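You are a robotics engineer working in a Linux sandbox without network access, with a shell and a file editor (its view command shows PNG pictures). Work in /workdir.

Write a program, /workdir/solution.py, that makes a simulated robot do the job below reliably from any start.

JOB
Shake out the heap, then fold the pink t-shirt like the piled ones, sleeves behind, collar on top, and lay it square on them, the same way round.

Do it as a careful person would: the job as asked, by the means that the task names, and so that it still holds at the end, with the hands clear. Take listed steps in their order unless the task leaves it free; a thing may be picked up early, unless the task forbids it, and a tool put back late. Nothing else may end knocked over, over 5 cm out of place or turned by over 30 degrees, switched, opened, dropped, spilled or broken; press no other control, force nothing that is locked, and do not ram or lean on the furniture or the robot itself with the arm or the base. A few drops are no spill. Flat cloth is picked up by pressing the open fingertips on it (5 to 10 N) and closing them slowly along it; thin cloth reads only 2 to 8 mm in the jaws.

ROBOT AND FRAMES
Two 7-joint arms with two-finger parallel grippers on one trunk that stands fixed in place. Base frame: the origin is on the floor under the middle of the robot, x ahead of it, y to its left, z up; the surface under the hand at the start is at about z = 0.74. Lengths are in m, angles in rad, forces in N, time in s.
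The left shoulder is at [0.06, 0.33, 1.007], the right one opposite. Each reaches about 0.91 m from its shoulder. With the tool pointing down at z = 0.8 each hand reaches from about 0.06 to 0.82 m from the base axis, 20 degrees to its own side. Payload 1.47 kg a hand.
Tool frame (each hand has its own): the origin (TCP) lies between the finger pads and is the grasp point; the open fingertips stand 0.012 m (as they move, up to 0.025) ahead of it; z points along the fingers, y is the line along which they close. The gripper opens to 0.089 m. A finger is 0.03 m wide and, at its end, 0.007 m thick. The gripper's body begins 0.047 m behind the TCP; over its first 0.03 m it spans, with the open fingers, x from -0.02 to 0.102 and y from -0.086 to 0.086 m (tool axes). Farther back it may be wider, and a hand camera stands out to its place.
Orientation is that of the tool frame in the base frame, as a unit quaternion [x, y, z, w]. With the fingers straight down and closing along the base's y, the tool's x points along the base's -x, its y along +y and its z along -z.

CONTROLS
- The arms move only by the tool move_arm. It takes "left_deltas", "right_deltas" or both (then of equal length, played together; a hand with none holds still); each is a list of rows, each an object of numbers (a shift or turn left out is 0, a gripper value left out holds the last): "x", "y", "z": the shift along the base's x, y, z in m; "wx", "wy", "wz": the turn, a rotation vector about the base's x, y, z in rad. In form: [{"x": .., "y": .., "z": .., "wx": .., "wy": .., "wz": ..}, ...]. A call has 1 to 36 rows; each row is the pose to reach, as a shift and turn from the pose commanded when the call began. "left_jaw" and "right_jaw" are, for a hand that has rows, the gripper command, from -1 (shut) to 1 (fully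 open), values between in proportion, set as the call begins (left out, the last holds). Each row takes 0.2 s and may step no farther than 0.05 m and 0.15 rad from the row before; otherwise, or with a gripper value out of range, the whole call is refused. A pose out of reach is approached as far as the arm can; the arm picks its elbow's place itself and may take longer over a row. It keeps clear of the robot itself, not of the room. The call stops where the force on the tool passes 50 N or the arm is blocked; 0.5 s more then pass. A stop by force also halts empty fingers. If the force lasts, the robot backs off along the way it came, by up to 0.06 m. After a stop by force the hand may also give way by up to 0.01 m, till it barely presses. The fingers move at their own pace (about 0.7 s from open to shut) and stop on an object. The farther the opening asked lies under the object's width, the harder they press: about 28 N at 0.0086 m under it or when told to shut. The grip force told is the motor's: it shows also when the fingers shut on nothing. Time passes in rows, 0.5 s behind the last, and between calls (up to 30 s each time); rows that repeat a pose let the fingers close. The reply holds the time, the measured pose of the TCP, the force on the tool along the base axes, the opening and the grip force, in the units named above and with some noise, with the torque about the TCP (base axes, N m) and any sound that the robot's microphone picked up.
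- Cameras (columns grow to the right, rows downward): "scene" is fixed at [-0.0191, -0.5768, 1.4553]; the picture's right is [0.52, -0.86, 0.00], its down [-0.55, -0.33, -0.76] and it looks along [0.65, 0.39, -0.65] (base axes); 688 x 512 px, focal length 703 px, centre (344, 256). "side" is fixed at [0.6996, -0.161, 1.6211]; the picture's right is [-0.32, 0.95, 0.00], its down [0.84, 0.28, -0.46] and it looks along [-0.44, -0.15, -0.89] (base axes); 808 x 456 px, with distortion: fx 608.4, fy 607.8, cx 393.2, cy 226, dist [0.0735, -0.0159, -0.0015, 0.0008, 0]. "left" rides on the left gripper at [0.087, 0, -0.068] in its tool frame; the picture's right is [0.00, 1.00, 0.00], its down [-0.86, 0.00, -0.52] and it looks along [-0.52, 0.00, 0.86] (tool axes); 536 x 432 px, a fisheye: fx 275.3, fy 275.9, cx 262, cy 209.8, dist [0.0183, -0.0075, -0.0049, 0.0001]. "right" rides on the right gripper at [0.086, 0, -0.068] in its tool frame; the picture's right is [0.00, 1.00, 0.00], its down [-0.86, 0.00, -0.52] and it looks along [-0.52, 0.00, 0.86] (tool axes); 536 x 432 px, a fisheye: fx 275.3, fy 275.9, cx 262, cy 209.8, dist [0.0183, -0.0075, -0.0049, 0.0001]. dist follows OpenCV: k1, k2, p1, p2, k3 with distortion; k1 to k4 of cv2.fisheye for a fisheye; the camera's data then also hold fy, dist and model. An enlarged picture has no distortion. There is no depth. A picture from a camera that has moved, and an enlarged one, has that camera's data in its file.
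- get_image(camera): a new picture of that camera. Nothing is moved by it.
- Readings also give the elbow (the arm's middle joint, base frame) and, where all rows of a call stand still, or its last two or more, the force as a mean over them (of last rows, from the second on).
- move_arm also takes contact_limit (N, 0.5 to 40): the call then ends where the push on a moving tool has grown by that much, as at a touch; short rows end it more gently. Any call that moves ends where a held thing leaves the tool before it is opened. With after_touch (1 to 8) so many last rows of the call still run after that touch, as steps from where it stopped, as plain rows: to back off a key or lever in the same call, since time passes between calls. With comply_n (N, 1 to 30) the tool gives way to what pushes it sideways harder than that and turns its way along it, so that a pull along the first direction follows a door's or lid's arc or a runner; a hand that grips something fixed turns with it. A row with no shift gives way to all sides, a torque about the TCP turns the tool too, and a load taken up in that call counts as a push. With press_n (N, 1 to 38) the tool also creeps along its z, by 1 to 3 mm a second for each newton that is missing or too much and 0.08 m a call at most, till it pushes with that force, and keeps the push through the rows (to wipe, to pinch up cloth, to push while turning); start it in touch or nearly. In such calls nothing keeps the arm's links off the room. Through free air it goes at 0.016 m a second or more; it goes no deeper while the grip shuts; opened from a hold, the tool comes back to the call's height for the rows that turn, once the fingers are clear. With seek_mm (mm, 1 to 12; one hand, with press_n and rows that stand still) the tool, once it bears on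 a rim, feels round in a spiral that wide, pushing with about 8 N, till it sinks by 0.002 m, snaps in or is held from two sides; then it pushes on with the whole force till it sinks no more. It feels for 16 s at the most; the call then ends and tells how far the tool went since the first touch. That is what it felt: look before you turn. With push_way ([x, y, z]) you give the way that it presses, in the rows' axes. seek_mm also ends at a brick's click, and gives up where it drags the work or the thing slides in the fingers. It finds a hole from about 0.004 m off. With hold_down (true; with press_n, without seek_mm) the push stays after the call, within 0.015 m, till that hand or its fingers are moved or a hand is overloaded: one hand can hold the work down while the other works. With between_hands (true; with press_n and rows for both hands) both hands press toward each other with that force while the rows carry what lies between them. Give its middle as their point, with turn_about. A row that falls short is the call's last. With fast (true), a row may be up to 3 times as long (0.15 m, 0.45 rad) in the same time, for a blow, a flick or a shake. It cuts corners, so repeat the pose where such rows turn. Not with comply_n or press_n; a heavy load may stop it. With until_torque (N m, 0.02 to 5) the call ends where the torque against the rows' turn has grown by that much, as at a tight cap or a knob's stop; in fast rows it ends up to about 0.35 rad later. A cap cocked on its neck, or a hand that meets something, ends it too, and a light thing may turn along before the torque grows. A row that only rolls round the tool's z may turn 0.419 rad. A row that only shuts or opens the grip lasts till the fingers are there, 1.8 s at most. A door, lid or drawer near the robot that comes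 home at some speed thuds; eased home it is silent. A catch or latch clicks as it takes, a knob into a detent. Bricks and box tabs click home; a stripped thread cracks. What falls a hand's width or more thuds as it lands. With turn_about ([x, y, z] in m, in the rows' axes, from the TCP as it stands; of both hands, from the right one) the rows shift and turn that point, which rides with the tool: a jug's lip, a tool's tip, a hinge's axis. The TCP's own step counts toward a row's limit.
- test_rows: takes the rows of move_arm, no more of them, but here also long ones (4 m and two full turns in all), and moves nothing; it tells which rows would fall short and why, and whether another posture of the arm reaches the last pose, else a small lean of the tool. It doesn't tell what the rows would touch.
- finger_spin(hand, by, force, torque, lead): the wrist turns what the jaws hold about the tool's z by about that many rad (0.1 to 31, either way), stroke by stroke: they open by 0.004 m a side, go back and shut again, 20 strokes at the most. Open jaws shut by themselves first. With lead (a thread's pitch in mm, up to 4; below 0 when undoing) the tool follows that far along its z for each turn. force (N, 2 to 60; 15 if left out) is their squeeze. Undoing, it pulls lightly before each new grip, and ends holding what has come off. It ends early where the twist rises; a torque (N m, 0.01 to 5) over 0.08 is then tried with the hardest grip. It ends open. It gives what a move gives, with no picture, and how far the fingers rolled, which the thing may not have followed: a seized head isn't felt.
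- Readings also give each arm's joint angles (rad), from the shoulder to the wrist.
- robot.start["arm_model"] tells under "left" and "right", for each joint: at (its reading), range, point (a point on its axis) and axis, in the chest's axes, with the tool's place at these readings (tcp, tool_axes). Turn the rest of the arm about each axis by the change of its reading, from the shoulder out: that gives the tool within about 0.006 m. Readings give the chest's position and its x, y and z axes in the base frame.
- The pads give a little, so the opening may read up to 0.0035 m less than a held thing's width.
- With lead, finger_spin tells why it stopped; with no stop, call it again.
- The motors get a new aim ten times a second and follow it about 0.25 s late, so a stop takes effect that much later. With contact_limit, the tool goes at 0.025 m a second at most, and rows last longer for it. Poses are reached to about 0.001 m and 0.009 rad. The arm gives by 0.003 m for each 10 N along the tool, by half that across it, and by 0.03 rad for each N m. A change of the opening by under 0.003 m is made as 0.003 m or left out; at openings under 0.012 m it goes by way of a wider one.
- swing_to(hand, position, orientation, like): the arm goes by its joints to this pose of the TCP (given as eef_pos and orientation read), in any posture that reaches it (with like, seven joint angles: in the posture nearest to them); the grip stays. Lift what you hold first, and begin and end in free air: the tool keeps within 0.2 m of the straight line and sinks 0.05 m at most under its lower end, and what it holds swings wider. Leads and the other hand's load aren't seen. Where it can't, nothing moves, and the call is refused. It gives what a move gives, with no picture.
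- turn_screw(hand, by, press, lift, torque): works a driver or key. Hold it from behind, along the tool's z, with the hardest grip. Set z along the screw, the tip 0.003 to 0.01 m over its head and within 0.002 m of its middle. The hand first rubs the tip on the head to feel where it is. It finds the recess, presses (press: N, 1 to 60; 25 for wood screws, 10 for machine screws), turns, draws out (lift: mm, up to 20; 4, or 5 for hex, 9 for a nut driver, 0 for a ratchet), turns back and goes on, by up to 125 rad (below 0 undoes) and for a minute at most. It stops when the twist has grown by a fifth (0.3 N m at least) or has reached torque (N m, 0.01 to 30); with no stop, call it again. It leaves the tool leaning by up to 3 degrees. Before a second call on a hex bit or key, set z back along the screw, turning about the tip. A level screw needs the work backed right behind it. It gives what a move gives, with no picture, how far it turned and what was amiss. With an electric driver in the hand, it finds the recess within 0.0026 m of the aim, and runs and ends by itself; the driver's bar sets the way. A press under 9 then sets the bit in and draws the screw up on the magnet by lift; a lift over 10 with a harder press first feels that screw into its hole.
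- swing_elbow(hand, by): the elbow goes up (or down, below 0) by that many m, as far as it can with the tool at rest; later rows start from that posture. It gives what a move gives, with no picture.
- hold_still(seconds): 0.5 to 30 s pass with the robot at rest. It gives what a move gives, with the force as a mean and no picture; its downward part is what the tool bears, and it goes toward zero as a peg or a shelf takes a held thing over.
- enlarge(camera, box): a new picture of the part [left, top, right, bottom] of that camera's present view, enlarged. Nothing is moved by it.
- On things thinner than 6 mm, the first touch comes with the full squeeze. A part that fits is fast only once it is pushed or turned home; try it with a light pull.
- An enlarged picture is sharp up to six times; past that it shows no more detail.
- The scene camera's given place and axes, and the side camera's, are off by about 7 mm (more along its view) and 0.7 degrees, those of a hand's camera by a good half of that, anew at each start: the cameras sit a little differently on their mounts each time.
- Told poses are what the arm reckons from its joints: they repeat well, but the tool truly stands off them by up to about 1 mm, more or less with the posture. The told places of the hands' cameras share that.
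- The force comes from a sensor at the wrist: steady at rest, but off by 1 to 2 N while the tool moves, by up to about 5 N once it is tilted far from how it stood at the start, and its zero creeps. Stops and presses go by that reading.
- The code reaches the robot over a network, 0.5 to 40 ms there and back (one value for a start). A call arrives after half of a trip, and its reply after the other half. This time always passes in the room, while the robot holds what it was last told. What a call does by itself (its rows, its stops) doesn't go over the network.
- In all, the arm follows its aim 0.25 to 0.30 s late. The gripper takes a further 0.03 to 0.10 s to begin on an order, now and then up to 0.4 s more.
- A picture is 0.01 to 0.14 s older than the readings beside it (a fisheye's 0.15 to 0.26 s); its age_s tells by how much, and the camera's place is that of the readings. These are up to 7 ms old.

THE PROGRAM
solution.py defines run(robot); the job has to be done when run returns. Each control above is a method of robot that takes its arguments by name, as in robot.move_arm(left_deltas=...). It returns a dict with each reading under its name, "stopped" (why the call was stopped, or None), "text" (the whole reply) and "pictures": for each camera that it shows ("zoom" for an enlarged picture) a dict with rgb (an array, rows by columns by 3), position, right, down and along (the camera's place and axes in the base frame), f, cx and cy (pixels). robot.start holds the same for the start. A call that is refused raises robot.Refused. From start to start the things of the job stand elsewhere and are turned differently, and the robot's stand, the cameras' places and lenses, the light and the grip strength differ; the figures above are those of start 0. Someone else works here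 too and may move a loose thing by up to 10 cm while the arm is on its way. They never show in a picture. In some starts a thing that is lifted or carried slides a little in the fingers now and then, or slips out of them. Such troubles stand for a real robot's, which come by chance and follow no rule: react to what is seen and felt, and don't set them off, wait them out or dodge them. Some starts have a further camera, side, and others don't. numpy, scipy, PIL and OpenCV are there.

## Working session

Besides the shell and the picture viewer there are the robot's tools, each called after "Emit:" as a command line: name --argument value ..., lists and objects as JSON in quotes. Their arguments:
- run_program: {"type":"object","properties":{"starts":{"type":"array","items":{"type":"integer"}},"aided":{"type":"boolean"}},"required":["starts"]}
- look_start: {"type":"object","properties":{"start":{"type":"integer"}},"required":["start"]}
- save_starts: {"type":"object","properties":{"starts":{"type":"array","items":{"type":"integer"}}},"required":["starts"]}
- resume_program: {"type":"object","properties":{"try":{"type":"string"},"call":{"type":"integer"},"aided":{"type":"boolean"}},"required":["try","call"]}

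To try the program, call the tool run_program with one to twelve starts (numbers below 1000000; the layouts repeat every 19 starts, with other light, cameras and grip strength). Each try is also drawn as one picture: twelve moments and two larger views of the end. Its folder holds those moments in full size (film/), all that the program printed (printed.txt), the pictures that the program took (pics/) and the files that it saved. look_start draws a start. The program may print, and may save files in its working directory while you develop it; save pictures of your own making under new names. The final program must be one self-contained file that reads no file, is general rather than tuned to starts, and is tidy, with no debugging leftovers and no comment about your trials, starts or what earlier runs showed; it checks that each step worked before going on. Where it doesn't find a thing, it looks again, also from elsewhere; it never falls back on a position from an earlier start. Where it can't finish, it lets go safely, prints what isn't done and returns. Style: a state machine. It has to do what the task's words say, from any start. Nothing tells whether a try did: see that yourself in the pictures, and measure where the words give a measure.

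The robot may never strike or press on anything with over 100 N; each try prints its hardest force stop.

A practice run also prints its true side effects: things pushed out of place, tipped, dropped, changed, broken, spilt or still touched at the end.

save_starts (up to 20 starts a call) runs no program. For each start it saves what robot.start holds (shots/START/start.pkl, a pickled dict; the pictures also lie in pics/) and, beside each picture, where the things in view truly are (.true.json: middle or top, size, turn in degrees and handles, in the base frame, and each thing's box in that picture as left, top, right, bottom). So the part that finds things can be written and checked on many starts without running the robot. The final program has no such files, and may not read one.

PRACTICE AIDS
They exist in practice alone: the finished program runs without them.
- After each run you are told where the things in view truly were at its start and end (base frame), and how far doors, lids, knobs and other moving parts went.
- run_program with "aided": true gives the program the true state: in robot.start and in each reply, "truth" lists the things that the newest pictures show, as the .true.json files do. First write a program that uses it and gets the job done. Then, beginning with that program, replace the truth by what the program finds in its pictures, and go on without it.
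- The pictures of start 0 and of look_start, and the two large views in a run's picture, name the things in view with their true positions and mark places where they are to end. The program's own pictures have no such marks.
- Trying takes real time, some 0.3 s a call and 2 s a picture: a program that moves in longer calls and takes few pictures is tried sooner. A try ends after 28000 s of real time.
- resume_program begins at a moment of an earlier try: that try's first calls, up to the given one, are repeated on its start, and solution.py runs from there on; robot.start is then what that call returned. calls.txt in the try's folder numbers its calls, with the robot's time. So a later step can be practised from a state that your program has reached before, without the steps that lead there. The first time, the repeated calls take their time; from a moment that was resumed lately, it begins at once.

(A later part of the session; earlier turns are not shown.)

```bash
cd /workdir && ls && cat arms.py && cat dev.py
```

```text
__pycache__
arms.py
dev.py
feas.py
feas2.py
kin.py
lib0.py
oz.py
pics
runs
sh.py
shots
solution.py
start0
v
vis.py
import math

import cv2
import numpy as np
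from scipy import ndimage
from scipy.spatial.transform import Rotation

HANDS = ("left", "right")
OTHER = {"left": "right", "right": "left"}
SHOULDER = {"left": np.array([0.06, 0.33, 1.007]), "right": np.array([0.06, -0.33, 1.007])}
TABLE_Z = 0.74
TIP = 0.025                 # the shut fingertips stand this far ahead of the TCP
FULL_GAP = 0.0888
UPPER_ARM, FOREARM = 0.2977, 0.351
REACH = 0.628               # shoulder to wrist, a little short of the stretched arm
CLEAR = 0.015               # least room between the two arms

# Balls that enclose a hand, in tool axes from the fingertips: x, y, z, radius.
HAND_BALLS = np.array([
    [0, 0, -0.03, 0.026], [0, 0.035, -0.075, 0.028], [0, -0.035, -0.075, 0.028],
    [0, 0.025, -0.125, 0.045], [0, -0.025, -0.125, 0.045], [0.087, 0, -0.093, 0.027],
    [0.06, 0, -0.125, 0.02], [-0.04, 0, -0.125, 0.025], [0, 0, -0.17, 0.052],
    [0, 0, -0.22, 0.056], [0, 0, -0.275, 0.056]])
LEANS = np.array([(x, y) for x in np.arange(-10, 11) for y in np.arange(-10, 11)
                  if math.hypot(x, y) <= 10.5]) * 0.15


class Trouble(Exception):
    """A step did not work; the state machine lets go and looks again."""


# ---------------------------------------------------------------- geometry
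# A pose is [x, y, z, lean x, lean y, spin]: the place of the fingertips, the way and angle
# by which the fingers point off the vertical, and the heading of the camera's side.

def wrap(angle):
    return (angle + np.pi) % (2 * np.pi) - np.pi


def unit(angle):
    return np.array([math.cos(angle), math.sin(angle)])


def heading(v):
    return math.atan2(v[1], v[0])


def normed(v):
    return np.asarray(v) / max(np.linalg.norm(v), 1e-9)


def across(v):
    return np.array([-v[1], v[0]])


def bearing(hand, point):
    return heading(np.asarray(point)[:2] - SHOULDER[hand][:2])


def tilt_of(lean):
    lean = np.asarray(lean)
    return Rotation.from_rotvec(np.stack([lean[..., 1], -lean[..., 0], 0 * lean[..., 0]], -1))


def rotation_of(pose):
    spin = pose[..., 5]
    upright = Rotation.from_quat(np.stack([np.cos(spin / 2), np.sin(spin / 2), 0 * spin, 0 * spin], -1))
    return tilt_of(pose[..., 3:5]) * upright


def tcp_of(pose):
    return pose[..., :3] - rotation_of(pose).apply([0, 0, TIP])


def make_pose(hand, point, spin, lean=(0, 0)):
    """The spin is wound to the side of the last joint's stop on which the arm can hold it."""
    ahead = bearing(hand, point)
    return np.r_[point, lean, ahead + wrap(spin - ahead)]


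def shifted(pose, by):
    return pose + np.r_[by, 0, 0, 0]


def raised(pose, by):
    return shifted(pose, (0, 0, by))


def arm_balls(hand, poses):
    """Balls round hand and arm, elbow up, and the stretch from shoulder to wrist, for each pose."""
    axes = rotation_of(poses).as_matrix()
    centres = poses[:, None, :3] + np.einsum("nij,mj->nmi", axes, HAND_BALLS[:, :3])
    tool = axes[:, :, 2]
    top = poses[:, :3] - (0.247 + TIP) * tool - SHOULDER[hand]
    offset = np.cross(tool, np.cross([0, 0, 1.0], top))
    wrist = top - 0.076 * offset / np.linalg.norm(offset, axis=1, keepdims=True)
    stretch = np.linalg.norm(wrist, axis=1, keepdims=True)
    line = wrist / stretch
    span = np.minimum(stretch, UPPER_ARM + FOREARM)
    foot = (UPPER_ARM ** 2 - FOREARM ** 2 + span ** 2) / (2 * span)
    upward = np.array([0, 0, 1.0]) - line * line[:, 2:]
    upward /= np.linalg.norm(upward, axis=1, keepdims=True)
    elbow = foot * line + np.sqrt(np.maximum(UPPER_ARM ** 2 - foot ** 2, 0)) * upward
    links = [wrist + (elbow - wrist) * k for k in np.linspace(0, 1, 6)] + [elbow * 0.7, elbow * 0.35]
    centres = np.concatenate([centres, np.stack(links, 1) + SHOULDER[hand]], 1)
    return centres, stretch[:, 0]


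RADII = np.r_[HAND_BALLS[:, 3], 0.07, 0.07, 0.075, 0.075, 0.08, 0.08, 0.08, 0.08]


def room_between(left, right):
    """Least distance between the arms' balls; the leading axes broadcast."""
    square = ((left ** 2).sum(-1)[..., :, None] + (right ** 2).sum(-1)[..., None, :]
              - 2 * left @ np.swapaxes(right, -1, -2))
    return (np.sqrt(np.maximum(square, 0)) - RADII[:, None] - RADII).min((-1, -2))


def lean_options(hand, wish, pinching, before=None, count=45):
    """The leans nearest to the wish in which the arm reaches the pose and only the fingers touch."""
    if pinching:
        leans = np.arange(-0.8, 0.81, 0.05)[:, None] * unit(wish[5])
    else:
        leans = wish[3:5] + np.vstack([LEANS, LEANS / 3])
    poses = np.tile(wish, (len(leans), 1))
    poses[:, 3:5] = leans
    centres, stretch = arm_balls(hand, poses)
    lowest = (centres[:, 1:, 2] - RADII[1:]).min(1)
    good = ((stretch < REACH) & (stretch > 0.19) & (np.hypot(*leans.T) < 1.6)
            & (lowest > min(wish[2], TABLE_Z + 0.05) + 0.012))
    cost = ((leans - wish[3:5]) ** 2).sum(1) + 200 * np.maximum(stretch - REACH + 0.015, 0) ** 2
    if before is not None:
        cost += 0.3 * ((leans - before[3:5]) ** 2).sum(1)
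    order = np.flatnonzero(good)[np.argsort(cost[good])]
    if len(order) > count:
        order = np.r_[order[:10], order[10:(count - 10) * 8:8]]
    return poses[order], centres[order], cost[order]


def settle_leans(wishes, pinching=False, before=None):
    """Poses at the wished places that are in reach and keep the arms apart, and their cost."""
    options = {h: lean_options(h, wish, pinching, before and before[h]) for h, wish in wishes.items()}
    if any(len(cost) == 0 for _, _, cost in options.values()):
        raise Trouble("a place is out of reach")
    if len(options) == 1:
        (hand, (poses, _, cost)), = options.items()
        return {hand: poses[0]}, cost[0]
    (left, left_balls, left_cost), (right, right_balls, right_cost) = (options[h] for h in HANDS)
    if room_between(left_balls[0], right_balls[0]) > CLEAR + 0.035:
        return {"left": left[0], "right": right[0]}, left_cost[0] + right_cost[0]
    room = room_between(left_balls[:, None], right_balls[None])
    cost = left_cost[:, None] + right_cost + 600 * np.maximum(CLEAR + 0.035 - room, 0) ** 2
    cost[room < CLEAR + 0.01] = np.inf
    i, j = np.unravel_index(np.argmin(cost), cost.shape)
    if np.isinf(cost[i, j]):
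        raise Trouble("the arms would meet")
    return {"left": left[i], "right": right[j]}, cost[i, j]


def settle_way(wishes, before=None):
    """settle_leans along a list of stations."""
    way, total = [], 0.0
    for wish in wishes:
        before, cost = settle_leans(wish, before=before)
        way.append(before)
        total += cost
    return way, total / len(way)


def rows_through(stations, step, turn):
    """Evenly paced poses along the stations (an array: station, hand, pose), the first left out."""
    legs = np.diff(stations, axis=0)
    tcp_legs = np.linalg.norm(np.diff(tcp_of(stations.reshape(-1, 6)).reshape(*stations.shape[:2], 3), axis=0), axis=2)
    turns = np.linalg.norm(legs[..., 3:], axis=2) * (1 + 0.3 * np.hypot(*stations[..., 3:5].T).max())
    clock = np.r_[0, np.cumsum(np.maximum(tcp_legs / step, turns / turn).max(1) + 1e-6)]
    times = np.linspace(0, clock[-1], math.ceil(clock[-1]) + 1)[1:]
    flat = stations.reshape(len(stations), -1)
    return np.stack([np.interp(times, clock, column) for column in flat.T], 1).reshape(len(times), -1, 6)


def jaw_command(gap):
    return float(np.clip(2 * gap / FULL_GAP - 1, -1, 1))


# ---------------------------------------------------------------- the robot

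class Arms:
    """Moves both arms through stations, each a dict of poses by hand."""

    def __init__(self, robot):
        self.robot = robot
        self.readings = dict(robot.start)

    def call(self, name, **arguments):
        try:
            reply = getattr(self.robot, name)(**arguments)
        except self.robot.Refused as refusal:
            raise Trouble(f"{name} was refused: {refusal}")
        self.readings.update(reply)
        return reply

    def picture(self, hand):
        return self.call("get_image", camera=hand)["pictures"][hand]

    def gap(self, hand):
        return self.readings[hand + "_finger_gap"]

    def force(self, hand):
        return np.array(self.readings[hand + "_force"])

    def pose(self, hand):
        rotation = Rotation.from_quat(self.readings[hand + "_orientation"])
        tool = rotation.apply([0, 0, 1.0])
        tip = self.readings[hand + "_eef_pos"] + TIP * tool
        lean = normed(tool[:2]) * math.atan2(math.hypot(tool[0], tool[1]), -tool[2])
        spin = heading((tilt_of(lean).inv() * rotation).apply([1.0, 0, 0]))
        ahead = bearing(hand, tip - 0.25 * tool)
        return np.r_[tip, lean, ahead + wrap(spin - ahead)]

    def poses(self, hands=HANDS):
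        return {hand: self.pose(hand) for hand in hands}

    def rows(self, stations, step=0.047, turn=0.14):
        now, table = self.poses(), []
        for station in [{}] + stations:
            now = {**now, **station}
            table.append([now[hand] for hand in HANDS])
        return rows_through(np.array(table), step, turn)

    @staticmethod
    def room(rows):
        return room_between(*(arm_balls(h, rows[:, i])[0] for i, h in enumerate(HANDS)))

    def is_clear(self, rows):
        now = self.room(np.array([[self.pose(hand) for hand in HANDS]]))[0]
        return self.room(rows).min() > min(CLEAR, now - 0.003)

    def deltas(self, rows, hands):
        arguments = {}
        for hand in hands:
            now, poses = self.pose(hand), rows[:, HANDS.index(hand)]
            turns = (rotation_of(poses) * rotation_of(now).inv()).as_rotvec()
            arguments[hand + "_deltas"] = [dict(zip(("x", "y", "z", "wx", "wy", "wz"), map(float, row)))
                                           for row in np.c_[tcp_of(poses) - tcp_of(now), turns]]
        return arguments

    def play(self, rows, hands, gaps=None, **options):
        """Plays the rows. Returns why they were stopped at a touch, or None; other stops are Trouble."""
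        if not self.is_clear(rows):
            raise Trouble("the arms would meet")
        jaws = {hand + "_jaw": jaw_command(gap) for hand, gap in (gaps or {}).items()}
        for part in np.array_split(rows, math.ceil(len(rows) / 36)):
            stopped = self.call("move_arm", **self.deltas(part, hands), **jaws, **options)["stopped"]
            if stopped and "contact_limit" in options:
                return stopped
            if stopped:
                raise Trouble(stopped)
            for hand in hands:
                miss = np.linalg.norm(self.pose(hand)[:3] - part[-1, HANDS.index(hand), :3])
                if miss > 0.02 and "press_n" not in options:
                    raise Trouble(f"the {hand} arm fell short by {miss:.3f} m")
        return None

    def move(self, *stations, step=0.047, turn=0.14, rest=0, **options):
        rows = self.rows(list(stations), step, turn)
        rows = np.concatenate([rows] + [rows[-1:]] * rest)
        return self.play(rows, [h for h in HANDS if any(h in station for station in stations)], **options)

    def stay(self, hands, count=1, **options):
        return self.move(self.poses(hands), rest=count - 1, **options)

    def travel(self, goal, parks, **options):
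        """Takes empty hands to the goal: together, in turn, or by way of their parking places."""
        ways = [[goal]]
        for first in HANDS:
            second = OTHER[first]
            if len(goal) == 2:
                ways.append([{first: goal[first]}, goal])
                ways.append([{first: parks[first]}, {second: goal[second]}, goal])
        ways.append([{hand: parks[hand] for hand in goal}, goal])
        for way in ways:
            if self.is_clear(self.rows(way)):
                return self.move(*way, **options)
        raise Trouble("the arms block each other's way")

    def pinch(self, poses, gap, force=7):
        """Presses the open fingertips on the cloth at the poses and shuts them."""
        self.move({h: raised(p, 0.05) for h, p in poses.items()}, gaps=dict.fromkeys(poses, gap))
        self.move({h: raised(p, 0.012) for h, p in poses.items()}, step=0.025)
        self.stay(poses, 5, press_n=force)
        self.stay(poses, gaps=dict.fromkeys(poses, 0), press_n=force)
import os,time,sys
import numpy as np
import arms
from arms import *
from vis import ortho, project
np.set_printoptions(suppress=True,precision=3,linewidth=200)
_log=None
def log(*a):
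    global _log
    if _log is None: _log=open('log.txt','a')
    print(*a,file=_log,flush=True)
def startno(): return int(os.getcwd().split('start')[-1].split('_')[0])
def runno(): return int(os.path.basename(os.getcwd()).split('_')[0])
def instrument(A):
    inner=A.call; A.n=0
    def call(s,name,**k):
        t=time.time(); o=inner(s,name,**k); A.n+=1
        if name=='move_arm':
            ee=[np.linalg.norm(arm_balls(h,s.pose(h)[None])[0][0,16]-s.readings[h+'_elbow']) for h in HANDS]
            log(f"[{A.n} t={o.get('time')} r{time.time()-t:.0f}] "+' | '.join(f"{s.pose(h)[:3]} {np.round(s.pose(h)[3:],1)} F{s.readings[h+'_force'][2]} g{s.gap(h)} e{e:.2f}" for h,e in zip(HANDS,ee) if h+'_deltas' in k),(o.get('stopped') or '')[:90])
            for l in o['text'].split('\n'):
                if not l.startswith(('left_','right_','chest','time','taken','stopped','truth')) and 'joints allow' not in l: log('     >',l[:300], [s.readings[h+'_joint angles'] for h in HANDS] if 'reach' in l else '')
        elif name in('get_image','enlarge'):
            t=truth(s)
            if t: log(f'[{A.n} pic]',{k:t[k] for k in('own_corners','neck','lies_open','top_z') if k in t})
        return o
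    A.call=call
def truth(s,name='pink'):
    T=s.readings.get('truth',[]); T=T if isinstance(T,list) else T.get('things',[])
    for t in T:
        if name in t['name']: return t
def pink(rgb):
    L=np.log(cv2.GaussianBlur(rgb,(0,0),0.8).astype('f4')+4); a=L[...,0]-L[...,1]; b=L[...,2]-L[...,1]
    return (a+b>0.36)&(b>-0.12)&(a-b>0.04)&(rgb[...,0]>35)
def cloud(cam,z=0.745,res=0.0015):
    m=pink(ortho(cam,0.1,1.0,-0.95,0.65,res,z)); m=cv2.morphologyEx(m.astype('u1'),cv2.MORPH_OPEN,np.ones((3,3)))
    n,lab,st,_=cv2.connectedComponentsWithStats(m); m=ndimage.binary_fill_holes(lab==1+np.argmax(st[1:,4]))
    i,j=np.nonzero(m); return np.c_[1.0-i*res,0.65-j*res]
PARK={'left':make_pose('left',[0.36,0.40,1.05],0.),'right':make_pose('right',[0.36,-0.48,1.05],0.)}
def view(h,c,z=1.18,spin=None):
    spin=bearing(h,c) if spin is None else spin
    return make_pose(h,np.r_[np.asarray(c)[:2]-0.05*unit(spin),z],spin,0.25*unit(spin))
def scan(g,c,h='left',spin=None,z=0.745,zc=1.18):
    g.travel({h:view(h,c,zc,spin),OTHER[h]:PARK[OTHER[h]]},PARK,gaps={h:0.09},rest=1)
    cam=g.call('enlarge',camera=h,box=[110,0,420,280])['pictures']['zoom']
    return cloud(cam,z)
def ext(X,k,lo,hi):
    m=(X[:,k]>lo)&(X[:,k]<hi); return X[m,1-k].min(),X[m,1-k].max()
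def near_spin(h,p,d,bias=0.):
    a=bearing(h,p)+bias; return d if abs(wrap(d-a))<=np.pi/2 else d+np.pi
```

```bash
cd /workdir && cat solution.py && cat vis.py oz.py sh.py && cat lib0.py && cat feas2.py && ls runs
```

```text
import sys
sys.path.insert(0,'/workdir')
from lib0 import *
def run(robot):
    g=Rig(robot); yc=-0.116; f=0.086
    def m(p,yf): return (p,[p[0],2*yf-p[1]])
    g.go(left=P('left',[0.55,0.1,1.1],0),fast=True)
    fold2(g,{'right':(*m([0.293,0.027],yc+f),np.pi/2),'left':(*m([0.60,0.057],yc+f),-np.pi/2)})
    X=scan(g,[0.48,yc])
    y0,y1=ext(X,0,0.3,0.5); x0=ext(X,1,y0+0.01,y0+0.04)[0]; yh=ext(X,0,x0,x0+0.03)[0]; tip=X[np.argmin(X[:,1])]
    yf=y1-0.185+0.005; log(y0,y1,x0,yh,tip,yf)
    g.go(left=P('left',[0.36,0.1,1.0],0),fast=True)
    g.go(right=P('right',[0.58,-0.35,0.95],0),fast=True)
    fold2(g,{'left':(*m([x0+0.017,yh+0.003],yf),-np.pi/2-0.0*0+np.pi/2*0-0),'right':(*m([tip[0]+0.005,tip[1]+0.012],yf),np.pi/2)},w=0.03) if 0 else \
    fold2(g,{'left':(*m([x0+0.02,yh+0.012],yf),-np.pi/2),'right':(*m([tip[0]+0.005,tip[1]+0.012],yf),np.pi/2)},w=0.03,tilt=-1.0,rise=0.7)
    X=scan(g,[0.48,yc])
import numpy as np, cv2, json, pickle
def project(cam, P):
    d = np.asarray(P, float) - np.asarray(cam['position'])
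    x, y, z = d @ np.asarray(cam['right']), d @ np.asarray(cam['down']), d @ np.asarray(cam['along'])
    fx, fy = cam['f'], cam.get('fy', cam['f'])
    if cam.get('model') == 'fisheye':
        r = np.hypot(x, y) + 1e-12; th = np.arctan2(r, z); k = cam['dist']; t2 = th*th
        td = th*(1+t2*(k[0]+t2*(k[1]+t2*(k[2]+t2*k[3]))))
        u, v, ok = x/r*td, y/r*td, th < 1.25
    else:
        ok = z > 1e-3; z = np.where(ok, z, 1); u, v = x/z, y/z
        if 'dist' in cam:
            k1,k2,p1,p2,k3 = cam['dist']; r2 = u*u+v*v; ok = ok & (r2 < 1.5)
            s = 1+r2*(k1+r2*(k2+r2*k3))
            u, v = u*s+2*p1*u*v+p2*(r2+2*u*u), v*s+p1*(r2+2*v*v)+2*p2*u*v
    return np.stack([fx*u+cam['cx'], fy*v+cam['cy']], -1), ok
def ortho(cam, x0,x1,y0,y1,res,z=0.74):
    xs = np.arange(x1, x0, -res); ys = np.arange(y1, y0, -res)
    X, Y = np.meshgrid(xs, ys, indexing='ij')
    uv, ok = project(cam, np.stack([X, Y, np.full_like(X, z)], -1))
    uv[~ok] = -10
    return cv2.remap(np.ascontiguousarray(cam['rgb']), uv[...,0].astype('f4'), uv[...,1].astype('f4'), cv2.INTER_CUBIC)
def load(path):
    c = json.load(open(path[:-4]+'.json')); c['rgb'] = cv2.imread(path)[:,:,::-1].copy(); return c
def sheet(tiles, cols, path, size=None, labels=None):
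    out=[]
    for i,t in enumerate(tiles):
        t=np.ascontiguousarray(t)
        if size: t=cv2.resize(t,size,interpolation=cv2.INTER_AREA)
        else: t=t.copy()
        if labels: cv2.putText(t,str(labels[i]),(4,16),0,0.5,(0,0,0),3); cv2.putText(t,str(labels[i]),(4,16),0,0.5,(255,255,0),1)
        out.append(t)
    while len(out)%cols: out.append(out[0]*0)
    cv2.imwrite(path, np.vstack([np.hstack(out[i:i+cols]) for i in range(0,len(out),cols)])[:,:,::-1])
import sys,glob
from vis import *
# oz.py pattern cols res [x0 x1 y0 y1]
T=[];L=[]
res=float(sys.argv[3]); B=[float(a) for a in sys.argv[4:8]] or [0.2,0.8,-0.42,0.18]
for d in sorted(glob.glob('runs/'+sys.argv[1]),key=lambda d:(d[5:8],int(d.split('start')[1].split('_')[0]))):
    F=sorted(glob.glob(d+'/pics/*zoom.png'))
    n0=min([int(f.split('/')[-1][:3]) for f in glob.glob(d+'/pics/*.png')])
    for f in F:
        if int(f.split('/')[-1][:3])==n0: continue
        T.append(ortho(load(f),*B,res,0.745)); L.append(d[5:]+' '+f.split('/')[-1][:3])
sheet(T,int(sys.argv[2]),'v/a.jpg',None,L)
import sys,glob
from vis import *
# sh.py pattern [cols] [w]
T=[];L=[]
for d in sorted(glob.glob('runs/'+sys.argv[1]),key=lambda d:int(d.split('start')[1].split('_')[0])):
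    for f in sorted(glob.glob(d+'/pics/*.png')):
        if '000_' in f: continue
        T.append(cv2.imread(f)[:,:,::-1]); L.append(d.split('start')[1]+' '+f.split('/')[-1][:-4])
c=int(sys.argv[2]) if len(sys.argv)>2 else 4; w=int(sys.argv[3]) if len(sys.argv)>3 else 1400//c
sheet(T,c,'v/a.jpg',(w,int(w*0.8)),L)
import time, math, os, json
import numpy as np, cv2
from scipy.spatial.transform import Rotation as Rot
HANDS=('left','right')
SH={'left':np.array([0.06,0.33]),'right':np.array([0.06,-0.33])}
R0=Rot.from_matrix(np.diag([1.,-1,-1]))
def wrap(a): return (a+np.pi)%(2*np.pi)-np.pi
def unit(a): return np.array([math.cos(a),math.sin(a)])
def ang(v): return math.atan2(v[1],v[0])
def azim(h,p): return ang(np.asarray(p)[:2]-SH[h])
# pose = [x,y,z, leanx, leany, spin]; lean = direction (rad) to which the fingers point from straight down; spin = direction of the camera side
def rot_of(q): return Rot.from_rotvec([q[4],-q[3],0])*Rot.from_rotvec([0,0,q[5]])*R0
def pose_of(h,p,r):
    z=r.apply([0,0,1.]); n=np.hypot(z[0],z[1]); l=z[:2]/max(n,1e-9)*math.atan2(n,-z[2])
    x=(Rot.from_rotvec([l[1],-l[0],0]).inv()*r).apply([1.,0,0]); a=azim(h,np.asarray(p)-0.25*z)
    return np.r_[p,l,a+wrap(ang(x)-a)]
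def P(h,p,spin=None,out=0.,lean=None):
    a=azim(h,p); spin=a if spin is None else a+wrap(spin-a)
    return np.r_[p,out*unit(a) if lean is None else lean,spin]
def jawcmd(w): return float(np.clip(w/0.0888*2-1,-1,1))
def startno(): return int(os.getcwd().split('start')[-1].split('_')[0])
_log=None
def log(*a):
    global _log
    if _log is None: _log=open('log.txt','a')
    print(*a,file=_log,flush=True)
def wrist(h,q):
    z=rot_of(q).apply([0,0,1.]); c=q[:3]-0.247*z; S=np.r_[SH[h],1.007]
    a=np.r_[unit(azim(h,c)),0]; side=np.cross([0,0,1],a); n=np.cross(z,side); n/=np.linalg.norm(n)
    return c-0.076*n,S
def reach(h,q):
    W,S=wrist(h,q); return np.linalg.norm(W-S)
def Q(h,p,spin=None,out=0.,lim=0.625):
    while out<1.6 and reach(h,P(h,p,spin,out))>lim: out+=0.02
    return P(h,p,spin,out)
def spheres(h,q):
    R=rot_of(q); W,S=wrist(h,q)
    T=np.array([[0,0,0.005,.028],[0,.03,-.045,.035],[0,-.03,-.045,.035],[0,.025,-.09,.045],[0,-.025,-.09,.045],[.087,0,-.068,.028],[.06,0,-.1,.02],[-.045,0,-.09,.025],[0,0,-.14,.055],[0,0,-.19,.06],[0,0,-.25,.06]])
    B=np.c_[R.apply(T[:,:3])+q[:3],T[:,3]]
    d=W-S; L=min(np.linalg.norm(d),0.648); e=d/np.linalg.norm(d); a=(0.2977**2-0.351**2+L*L)/(2*L)
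    u=np.array([0,0,1.])-e*e[2]; E=S+a*e+math.sqrt(max(0.2977**2-a*a,0))*u/np.linalg.norm(u)
    A=[np.r_[W+(E-W)*t,0.075] for t in np.linspace(0,1,6)]+[np.r_[E+(S-E)*t,0.08] for t in (.25,.5,.75)]
    return np.vstack([B,A])
def gap(ql,qr):
    A,B=spheres('left',ql),spheres('right',qr)
    return (np.linalg.norm(A[:,None,:3]-B[None,:,:3],axis=2)-A[:,None,3]-B[None,:,3]).min()
class Rig:
    def __init__(s,robot): s.r=robot; s.last=dict(robot.start); s.t0=time.time(); s.n=0; np.set_printoptions(suppress=True)
    def pos(s,h): return np.array(s.last[h+'_eef_pos'])
    def rot(s,h): return Rot.from_quat(s.last[h+'_orientation'])
    def pose(s,h): return pose_of(h,s.pos(h),s.rot(h))
    def call(s,name,**k):
        t=time.time(); o=getattr(s.r,name)(**k); s.last.update(o); s.n+=1
        if name not in('get_image','enlarge','test_rows'):
            log(f" [{s.n} {name[:4]} t={o.get('time')} r{time.time()-t:.0f}] "+' | '.join(f"{h[0]} {np.round(s.pos(h),3)} Fz{s.last[h+'_force'][2]} g{s.last[h+'_finger_gap']}" for h in HANDS),(o.get('stopped') or '')[:60])
            for l in o['text'].split('\n'):
                if not l.startswith(('left_','right_','chest','time','taken','stopped','truth')) and 'joints allow' not in l: log('     >',l[:300])
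        return o
    def look(s,cam):
        o=s.call('get_image',camera=cam); return o['pictures'][cam]
    def truth(s,show=True):
        T=s.last.get('truth',[]); T=T if isinstance(T,list) else T.get('things',[])
        for t in T:
            if 'pink' in t['name']:
                if show: log('   truth',{k:t[k] for k in('own_corners','neck','lies_open','top_z') if k in t})
                return t
    def rows(s,paths,**k):
        n=max(len(p) for p in paths.values()); o=None
        full={h:(list(paths[h])+[paths[h][-1]]*(n-len(paths[h])) if h in paths else [s.pose(h)]*n) for h in HANDS}
        m=min(gap(a,b) for a,b in zip(full['left'],full['right']))
        if m<0.03: log('   CLOSE',round(m,3))
        if m<-0.005: raise RuntimeError('arms would meet')
        for a in range(0,n,36):
            args={}
            for h,p in paths.items():
                p=list(p)+[p[-1]]*(n-len(p)); p0,r0=s.pos(h),s.rot(h)
                args[h+'_deltas']=[dict(zip(('x','y','z','wx','wy','wz'),map(float,np.r_[q[:3]-p0,(rot_of(q)*r0.inv()).as_rotvec()]))) for q in p[a:a+36]]
            o=s.call('move_arm',**args,**k)
            if o['stopped']: break
        for h,p in paths.items():
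            e=np.linalg.norm(p[-1][:3]-s.pos(h)); er=(rot_of(p[-1])*s.rot(h).inv()).magnitude()
            if (e>0.006 or er>0.04) and not o['stopped']: log('   SHORT',h,round(e,3),round(er,2),s.last[h+'_joint angles'])
        return o
    def plan(s,ways,step=0.048,turn=0.14):
        ways={h:([w] if isinstance(w,np.ndarray) else w) for h,w in ways.items()}
        cur={h:s.pose(h) for h in ways}; paths={h:[] for h in ways}
        for i in range(max(len(w) for w in ways.values())):
            nxt={h:w[min(i,len(w)-1)] for h,w in ways.items()}
            n=max(1,*[math.ceil(max(np.linalg.norm(nxt[h][:3]-cur[h][:3])/step,np.linalg.norm(nxt[h][3:]-cur[h][3:])*1.05/turn)) for h in ways])
            while True:
                seg={h:[cur[h]+(nxt[h]-cur[h])*j/n for j in range(n+1)] for h in ways}
                if all((rot_of(a)*rot_of(b).inv()).magnitude()<=turn for h in ways for a,b in zip(seg[h],seg[h][1:])): break
                n+=1
            for h in ways: paths[h]+=seg[h][1:]
            cur=nxt
        return paths
    def go(s,step=0.048,turn=0.14,hold=0,**k):
        ways={h:k.pop(h) for h in HANDS if h in k}
        if k.get('fast'): step*=3; turn*=3
        paths=s.plan(ways,step,turn)
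        for h in paths: paths[h]+=[paths[h][-1]]*hold
        return s.rows(paths,**k)
    def jaw(s,n=1,**k):
        args={}
        for h in HANDS:
            if h in k: args[h+'_jaw']=k.pop(h); args[h+'_deltas']=[{'x':0.}]*n
        return s.call('move_arm',**args,**k)
def up(q,dz): q=q.copy(); q[2]+=dz; return q
def at(q,p): q=q.copy(); q[:len(p)]=p; return q

def pinch_spin(h,d,pref=None):
    pref=0. if pref is None else pref
    return d if abs(wrap(d-pref))<=np.pi/2 else d+np.pi
def pinch(g,qs,w=0.045,z=0.785,press=7):
    g.go(**{h:[at(q,np.r_[q[:2],0.87]),at(q,np.r_[q[:2],z])] for h,q in qs.items()},**{h+'_jaw':jawcmd(w) for h in qs})
    for h,q in qs.items():
        g.go(**{h:at(q,np.r_[q[:2],0.75])},contact_limit=4,step=0.01)
    g.jaw(**{h:-1 for h in qs},press_n=press)
def view(h,c,z=1.22,spin=None):
    spin=azim(h,c) if spin is None else spin
    return P(h,np.r_[np.asarray(c)[:2]-0.05*unit(spin),z],spin,lean=0.25*unit(spin))
PARK={'left':P('left',[0.36,0.42,1.1],0.),'right':P('right',[0.36,-0.5,1.1],0.)}
def survey(g,c,h='left',spin=None,tag=''):
    o=[k for k in HANDS if k!=h][0]
    g.go(**{h:view(h,c,spin=spin),o:PARK[o],h+'_jaw':1},fast=True,hold=1)
    g.look(h); t=g.truth()
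    g.call('enlarge',camera=h,box=[110,0,420,280]); return t
def runno(): return int(os.path.basename(os.getcwd()).split('_')[0])
def fold(g,pts,close,tilt=0.,w=0.035,zend=0.775):
    """pts: {hand:(start xy,end xy,spin)}"""
    qs={h:P(h,np.r_[a,0.9],sp) for h,(a,b,sp) in pts.items()}
    g.go(**qs,fast=True,**{h+'_jaw':jawcmd(w) for h in qs})
    pinch(g,qs,w=w)
    ways={}
    for h,(a,b,sp) in pts.items():
        a,b=np.array(a),np.array(b); r=np.linalg.norm(b-a)/2; d=(b-a)/2/r; q=g.pose(h); ways[h]=[]
        for k in np.linspace(0,np.pi,9)[1:]:
            p=(a+b)/2-d*r*np.cos(k); z=q[2]+(zend-q[2])*k/np.pi+0.85*r*np.sin(k)
            ways[h].append(np.r_[p,z,d*tilt*k/np.pi,q[5]])
    g.go(**ways,step=0.025)
    g.jaw(**{h:jawcmd(0.03) for h in pts})
    g.go(**{h:up(g.pose(h),0.12) for h in pts})
from vis import ortho, project
from scipy import ndimage as ndi
def pink(rgb):
    L=np.log(cv2.GaussianBlur(rgb,(0,0),0.8).astype('f4')+4); a=L[...,0]-L[...,1]; b=L[...,2]-L[...,1]
    return (a+b>0.36)&(b>-0.12)&(a-b>0.04)&(rgb[...,0]>35)
def cloud(cam,z=0.745,res=0.0015):
    m=pink(ortho(cam,0.1,1.0,-0.95,0.65,res,z)); m=cv2.morphologyEx(m.astype('u1'),cv2.MORPH_OPEN,np.ones((3,3)))
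    n,lab,st,_=cv2.connectedComponentsWithStats(m); m=ndi.binary_fill_holes(lab==1+np.argmax(st[1:,4]))
    i,j=np.nonzero(m); return np.c_[1.0-i*res,0.65-j*res]
def TIP(h,p,spin,lean=(0,0)):
    q=P(h,np.array(p,float),spin,lean=np.array(lean,float)); q[:3]-=rot_of(q).apply([0,0,0.025]); return q
def fold2(g,pts,tilt=-0.8,w=0.03,zend=0.757,rise=0.85,ease=0.,back=0.02):
    qs={h:P(h,np.r_[a,0.9],sp) for h,(a,b,sp) in pts.items()}
    g.go(**qs,fast=True,**{h+'_jaw':jawcmd(w) for h in qs})
    pinch(g,qs,w=w)
    ways={}; away={}
    for h,(a,b,sp) in pts.items():
        a,b=np.array(a),np.array(b); r=np.linalg.norm(b-a)/2; d=(b-a)/2/r; q=g.pose(h); ways[h]=[]
        for k in np.linspace(0,np.pi,9)[1:]:
            p=(a+b)/2-d*r*np.cos(k); z=0.743+(zend-0.743)*k/np.pi+rise*r*np.sin(k)
            ways[h].append(TIP(h,np.r_[p,z],q[5],d*tilt*min(1,k/2.4)))
        e=ways[h][-1].copy(); e[:3]+=np.r_[d*back,0.015]; away[h]=[e,up(e,0.1)]
    g.go(**ways,step=0.03)
    g.jaw(**{h:jawcmd(0.016) for h in pts})
    g.go(**away)
def scan(g,c,h='left',spin=-np.pi/2,z=0.745):
    o=[k for k in HANDS if k!=h][0]
    g.go(**{o:PARK[o]},fast=True)
    g.go(**{h:view(h,c,spin=spin),h+'_jaw':1},fast=True,hold=1)
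    cam=g.call('enlarge',camera=h,box=[120,10,410,270])['pictures']['zoom']; g.truth()
    return cloud(cam,z)
def ext(X,k,lo,hi):
    m=(X[:,k]>lo)&(X[:,k]<hi); return X[m,1-k].min(),X[m,1-k].max()
from arms import *
import time
def ns(h,p,d):
    a=bearing(h,p)+(0.5 if h=='left' else -0.5); return d if abs(wrap(d-a))<=np.pi/2 else d+np.pi
def op(keys,spin,pinch_first):
    res=[]
    for sw in (0,1):
        W=[]
        hs=HANDS[::-1] if sw else HANDS
        sp={h:ns(h,keys[-1 if not pinch_first else 0][i],spin) for i,h in enumerate(hs)}
        for k in keys: W.append({h:make_pose(h,k[i],sp[h],k[2] if len(k)>2 else (0,0)) for i,h in enumerate(hs)})
        try:
            c0=0;b=None
            if pinch_first: b,c0=settle_leans(W[0],True); W=W[1:]
            res.append((c0,settle_way(W,b)[1]))
        except Trouble: res.append((9,9))
    return res
t0=time.time()
for c in ([0.45,-0.08],[0.5,-0.06],[0.48,0.15],[0.56,0.02],[0.53,0.05]):
    print(c,'   th(collar dir): lay(backup A,B) | foldA foldB (pinch,way) | half ∥,⟂')
    for th in (-120,-105,-90,-75,-60,60,75,90,105,120):
        u=unit(math.radians(th)); n=across(u); c=np.array(c)
        pt=lambda s,t,z: np.r_[c+s*u+t*n,z]
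        lay=op([(pt(s,.135,z),pt(s,-.135,z)) for s,z in((.25,1.15),(0,.93),(-.2,.76))],heading(u),False)
        F=[min(op([(pt(.09,g*a,z),pt(-.2,g*b,z),g*n*l) for a,b,z,l in((.2,.145,.742,0),(.09,.09,.82,.4),(-.02,.03,.755,.7))],heading(u),True),key=sum) for g in(1,-1)]
        H=[min(op([(pt(s,.07,z),pt(s,-.07,z),-u*l) for s,z,l in((-.205,.742,0),(0,.93,.2),(.18,.765,.4))],heading(d),True),key=sum) for d in(u,n)]
        print('  %4d %5.2f %5.2f |'%(th,lay[0][1],lay[1][1]),' '.join('%4.2f/%4.2f'%x for x in F),'|',' '.join('%4.2f/%4.2f'%x for x in H))
print(time.time()-t0)
002_start0
003_start0
003_start19
003_start38
003_start57
004_start0
004_start19
004_start38
004_start57
005_start38
006_start38
007_start38
008_start38
009_start38
```

View /workdir/start0/pics/000_scene.png

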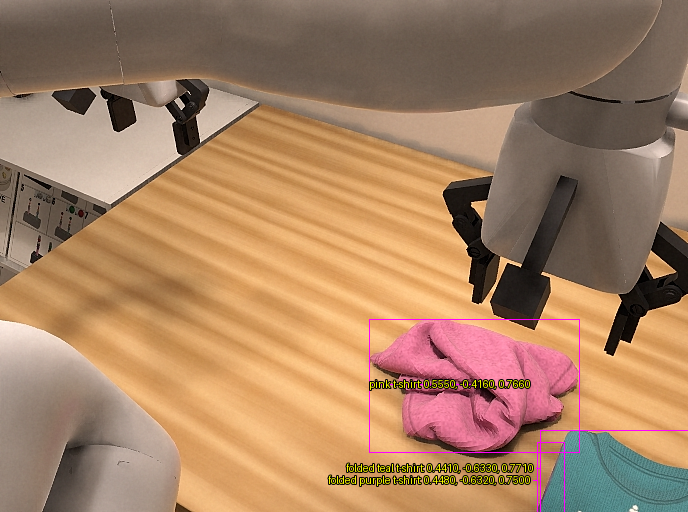

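```bash
cd /workdir && ls runs/005_start38 runs/005_start38/pics runs/009_start38 runs/009_start38/pics runs/004_start0/pics; cat runs/005_start38/log.txt | cut -c1-220; python oz.py '00[4-5]*' 4 0.0018 0.15 0.85 -0.5 0.25; ls shots/0 shots/0/pics; cat shots/0/pics/000_scene.true.json
```

```text
runs/004_start0/pics:
000_left.json
000_left.png
000_right.json
000_right.png
000_scene.json
000_scene.png
000_side.json
000_side.png
011_left.json
011_left.png
021_left.json
021_left.png
022_scene.json
022_scene.png
030_left.json
030_left.png
031_zoom.json
031_zoom.png

runs/005_start38:
calls.txt
film
film.png
log.txt
pics
printed.txt
solution.py

runs/005_start38/pics:
033_zoom.json
033_zoom.png
034_left.json
034_left.png
043_scene.json
043_scene.png
049_left.json
049_left.png
050_zoom.json
050_zoom.png

runs/009_start38:
calls.txt
film
film.png
log.txt
pics
printed.txt
solution.py

runs/009_start38/pics:
054_zoom.json
054_zoom.png
069_zoom.json
069_zoom.png
   truth {'own_corners': [[0.398, -0.304, 0.742], [0.376, -0.001, 0.752], [0.7, 0.114, 0.751], [0.676, -0.29, 0.744]], 'neck': [0.597, -0.111, 0.742], 'lies_open': 0.72, 'top_z': 0.78}
 [2 move t=54.8 r1] l [ 0.395 -0.017  0.95 ] Fz-0.3 g0.0889 | r [ 0.415 -0.285  0.95 ] Fz0.1 g0.0439 
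 [3 move t=56.9 r4] l [ 0.396 -0.018  0.786] Fz-0.2 g0.0351 | r [ 0.415 -0.284  0.785] Fz0.1 g0.0351 
 [4 move t=58.6 r5] l [ 0.396 -0.018  0.768] Fz1.7 g0.0351 | r [ 0.415 -0.284  0.785] Fz0.1 g0.0351 stopped in row 3 (left hand): the force on the tool changed 
 [5 move t=60.3 r7] l [ 0.396 -0.018  0.768] Fz1.1 g0.0351 | r [ 0.415 -0.284  0.767] Fz2.1 g0.0351 stopped in row 3 (right hand): the force on the tool changed
 [6 move t=65.8 r28] l [ 0.397 -0.02   0.767] Fz6.8 g0.0036 | r [ 0.415 -0.284  0.767] Fz7.0 g0.0036 
 [7 move t=69.4 r17] l [0.619 0.017 1.215] Fz-0.1 g0.0036 | r [ 0.619 -0.254  1.218] Fz-0.1 g0.0031 
[0.2, -1.3, -0.1] [-0.2, 1.2, -0.1]
   truth {'own_corners': [[0.609, -0.254, 1.189], [0.61, 0.021, 1.178], [0.612, 0.049, 0.894], [0.609, -0.298, 0.905]], 'neck': [0.647, -0.107, 0.83], 'lies_open': 0.16, 'top_z': 1.215}
 [9 move t=74.3 r23] l [0.3   0.013 0.78 ] Fz0.0 g0.0036 | r [ 0.301 -0.255  0.78 ] Fz0.0 g0.0031 
 [10 move t=76.2 r6] l [0.3   0.014 0.78 ] Fz-0.1 g0.0437 | r [ 0.3   -0.255  0.78 ] Fz0.1 g0.0447 
 [11 move t=77.4 r2] l [0.3   0.013 0.88 ] Fz-0.1 g0.0437 | r [ 0.3   -0.254  0.88 ] Fz0.1 g0.0447 
 [12 move t=79.7 r2] l [ 0.48 -0.07  1.22] Fz-0.2 g0.0889 | r [ 0.36 -0.5   1.1 ] Fz0.3 g0.0447 
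   truth {'own_corners': [[0.277, -0.266, 0.742], [0.277, 0.038, 0.743], [0.567, 0.064, 0.743], [0.6, -0.313, 0.748]], 'neck': [0.695, -0.118, 0.749], 'lies_open': 0.9, 'top_z': 0.772}
shots/0:
pics
start.pkl

shots/0/pics:
000_left.json
000_left.png
000_left.true.json
000_right.json
000_right.png
000_right.true.json
000_scene.json
000_scene.png
000_scene.true.json
000_side.json
000_side.png
000_side.true.json
{"time_s": 0.0, "things": [{"name": "pink t-shirt", "centre": [0.555, -0.416, 0.766], "corners": [[0.447, -0.371, 0.745], [0.485, -0.489, 0.771], [0.645, -0.516, 0.747], [0.599, -0.311, 0.748]], "top_z": 0.813, "own_corners": [[0.572, -0.425, 0.741], [0.543, -0.364, 0.741], [0.525, -0.326, 0.745], [0.614, -0.496, 0.741]], "lies_open": 0.23, "neck": [0.565, -0.302, 0.741], "box": [369, 319, 579, 452]}, {"name": "folded teal t-shirt", "centre": [0.441, -0.633, 0.771], "size": [0.189, 0.229, 0.021], "yaw": -89.0, "tilt": 0, "foot_top_z": [0.761, 0.782], "box": [540, 430, 688, 512]}, {"name": "folded purple t-shirt", "centre": [0.448, -0.632, 0.75], "size": [0.189, 0.229, 0.021], "yaw": -90.0, "tilt": 0, "foot_top_z": [0.738, 0.762], "box": [537, 442, 564, 512]}]}
```

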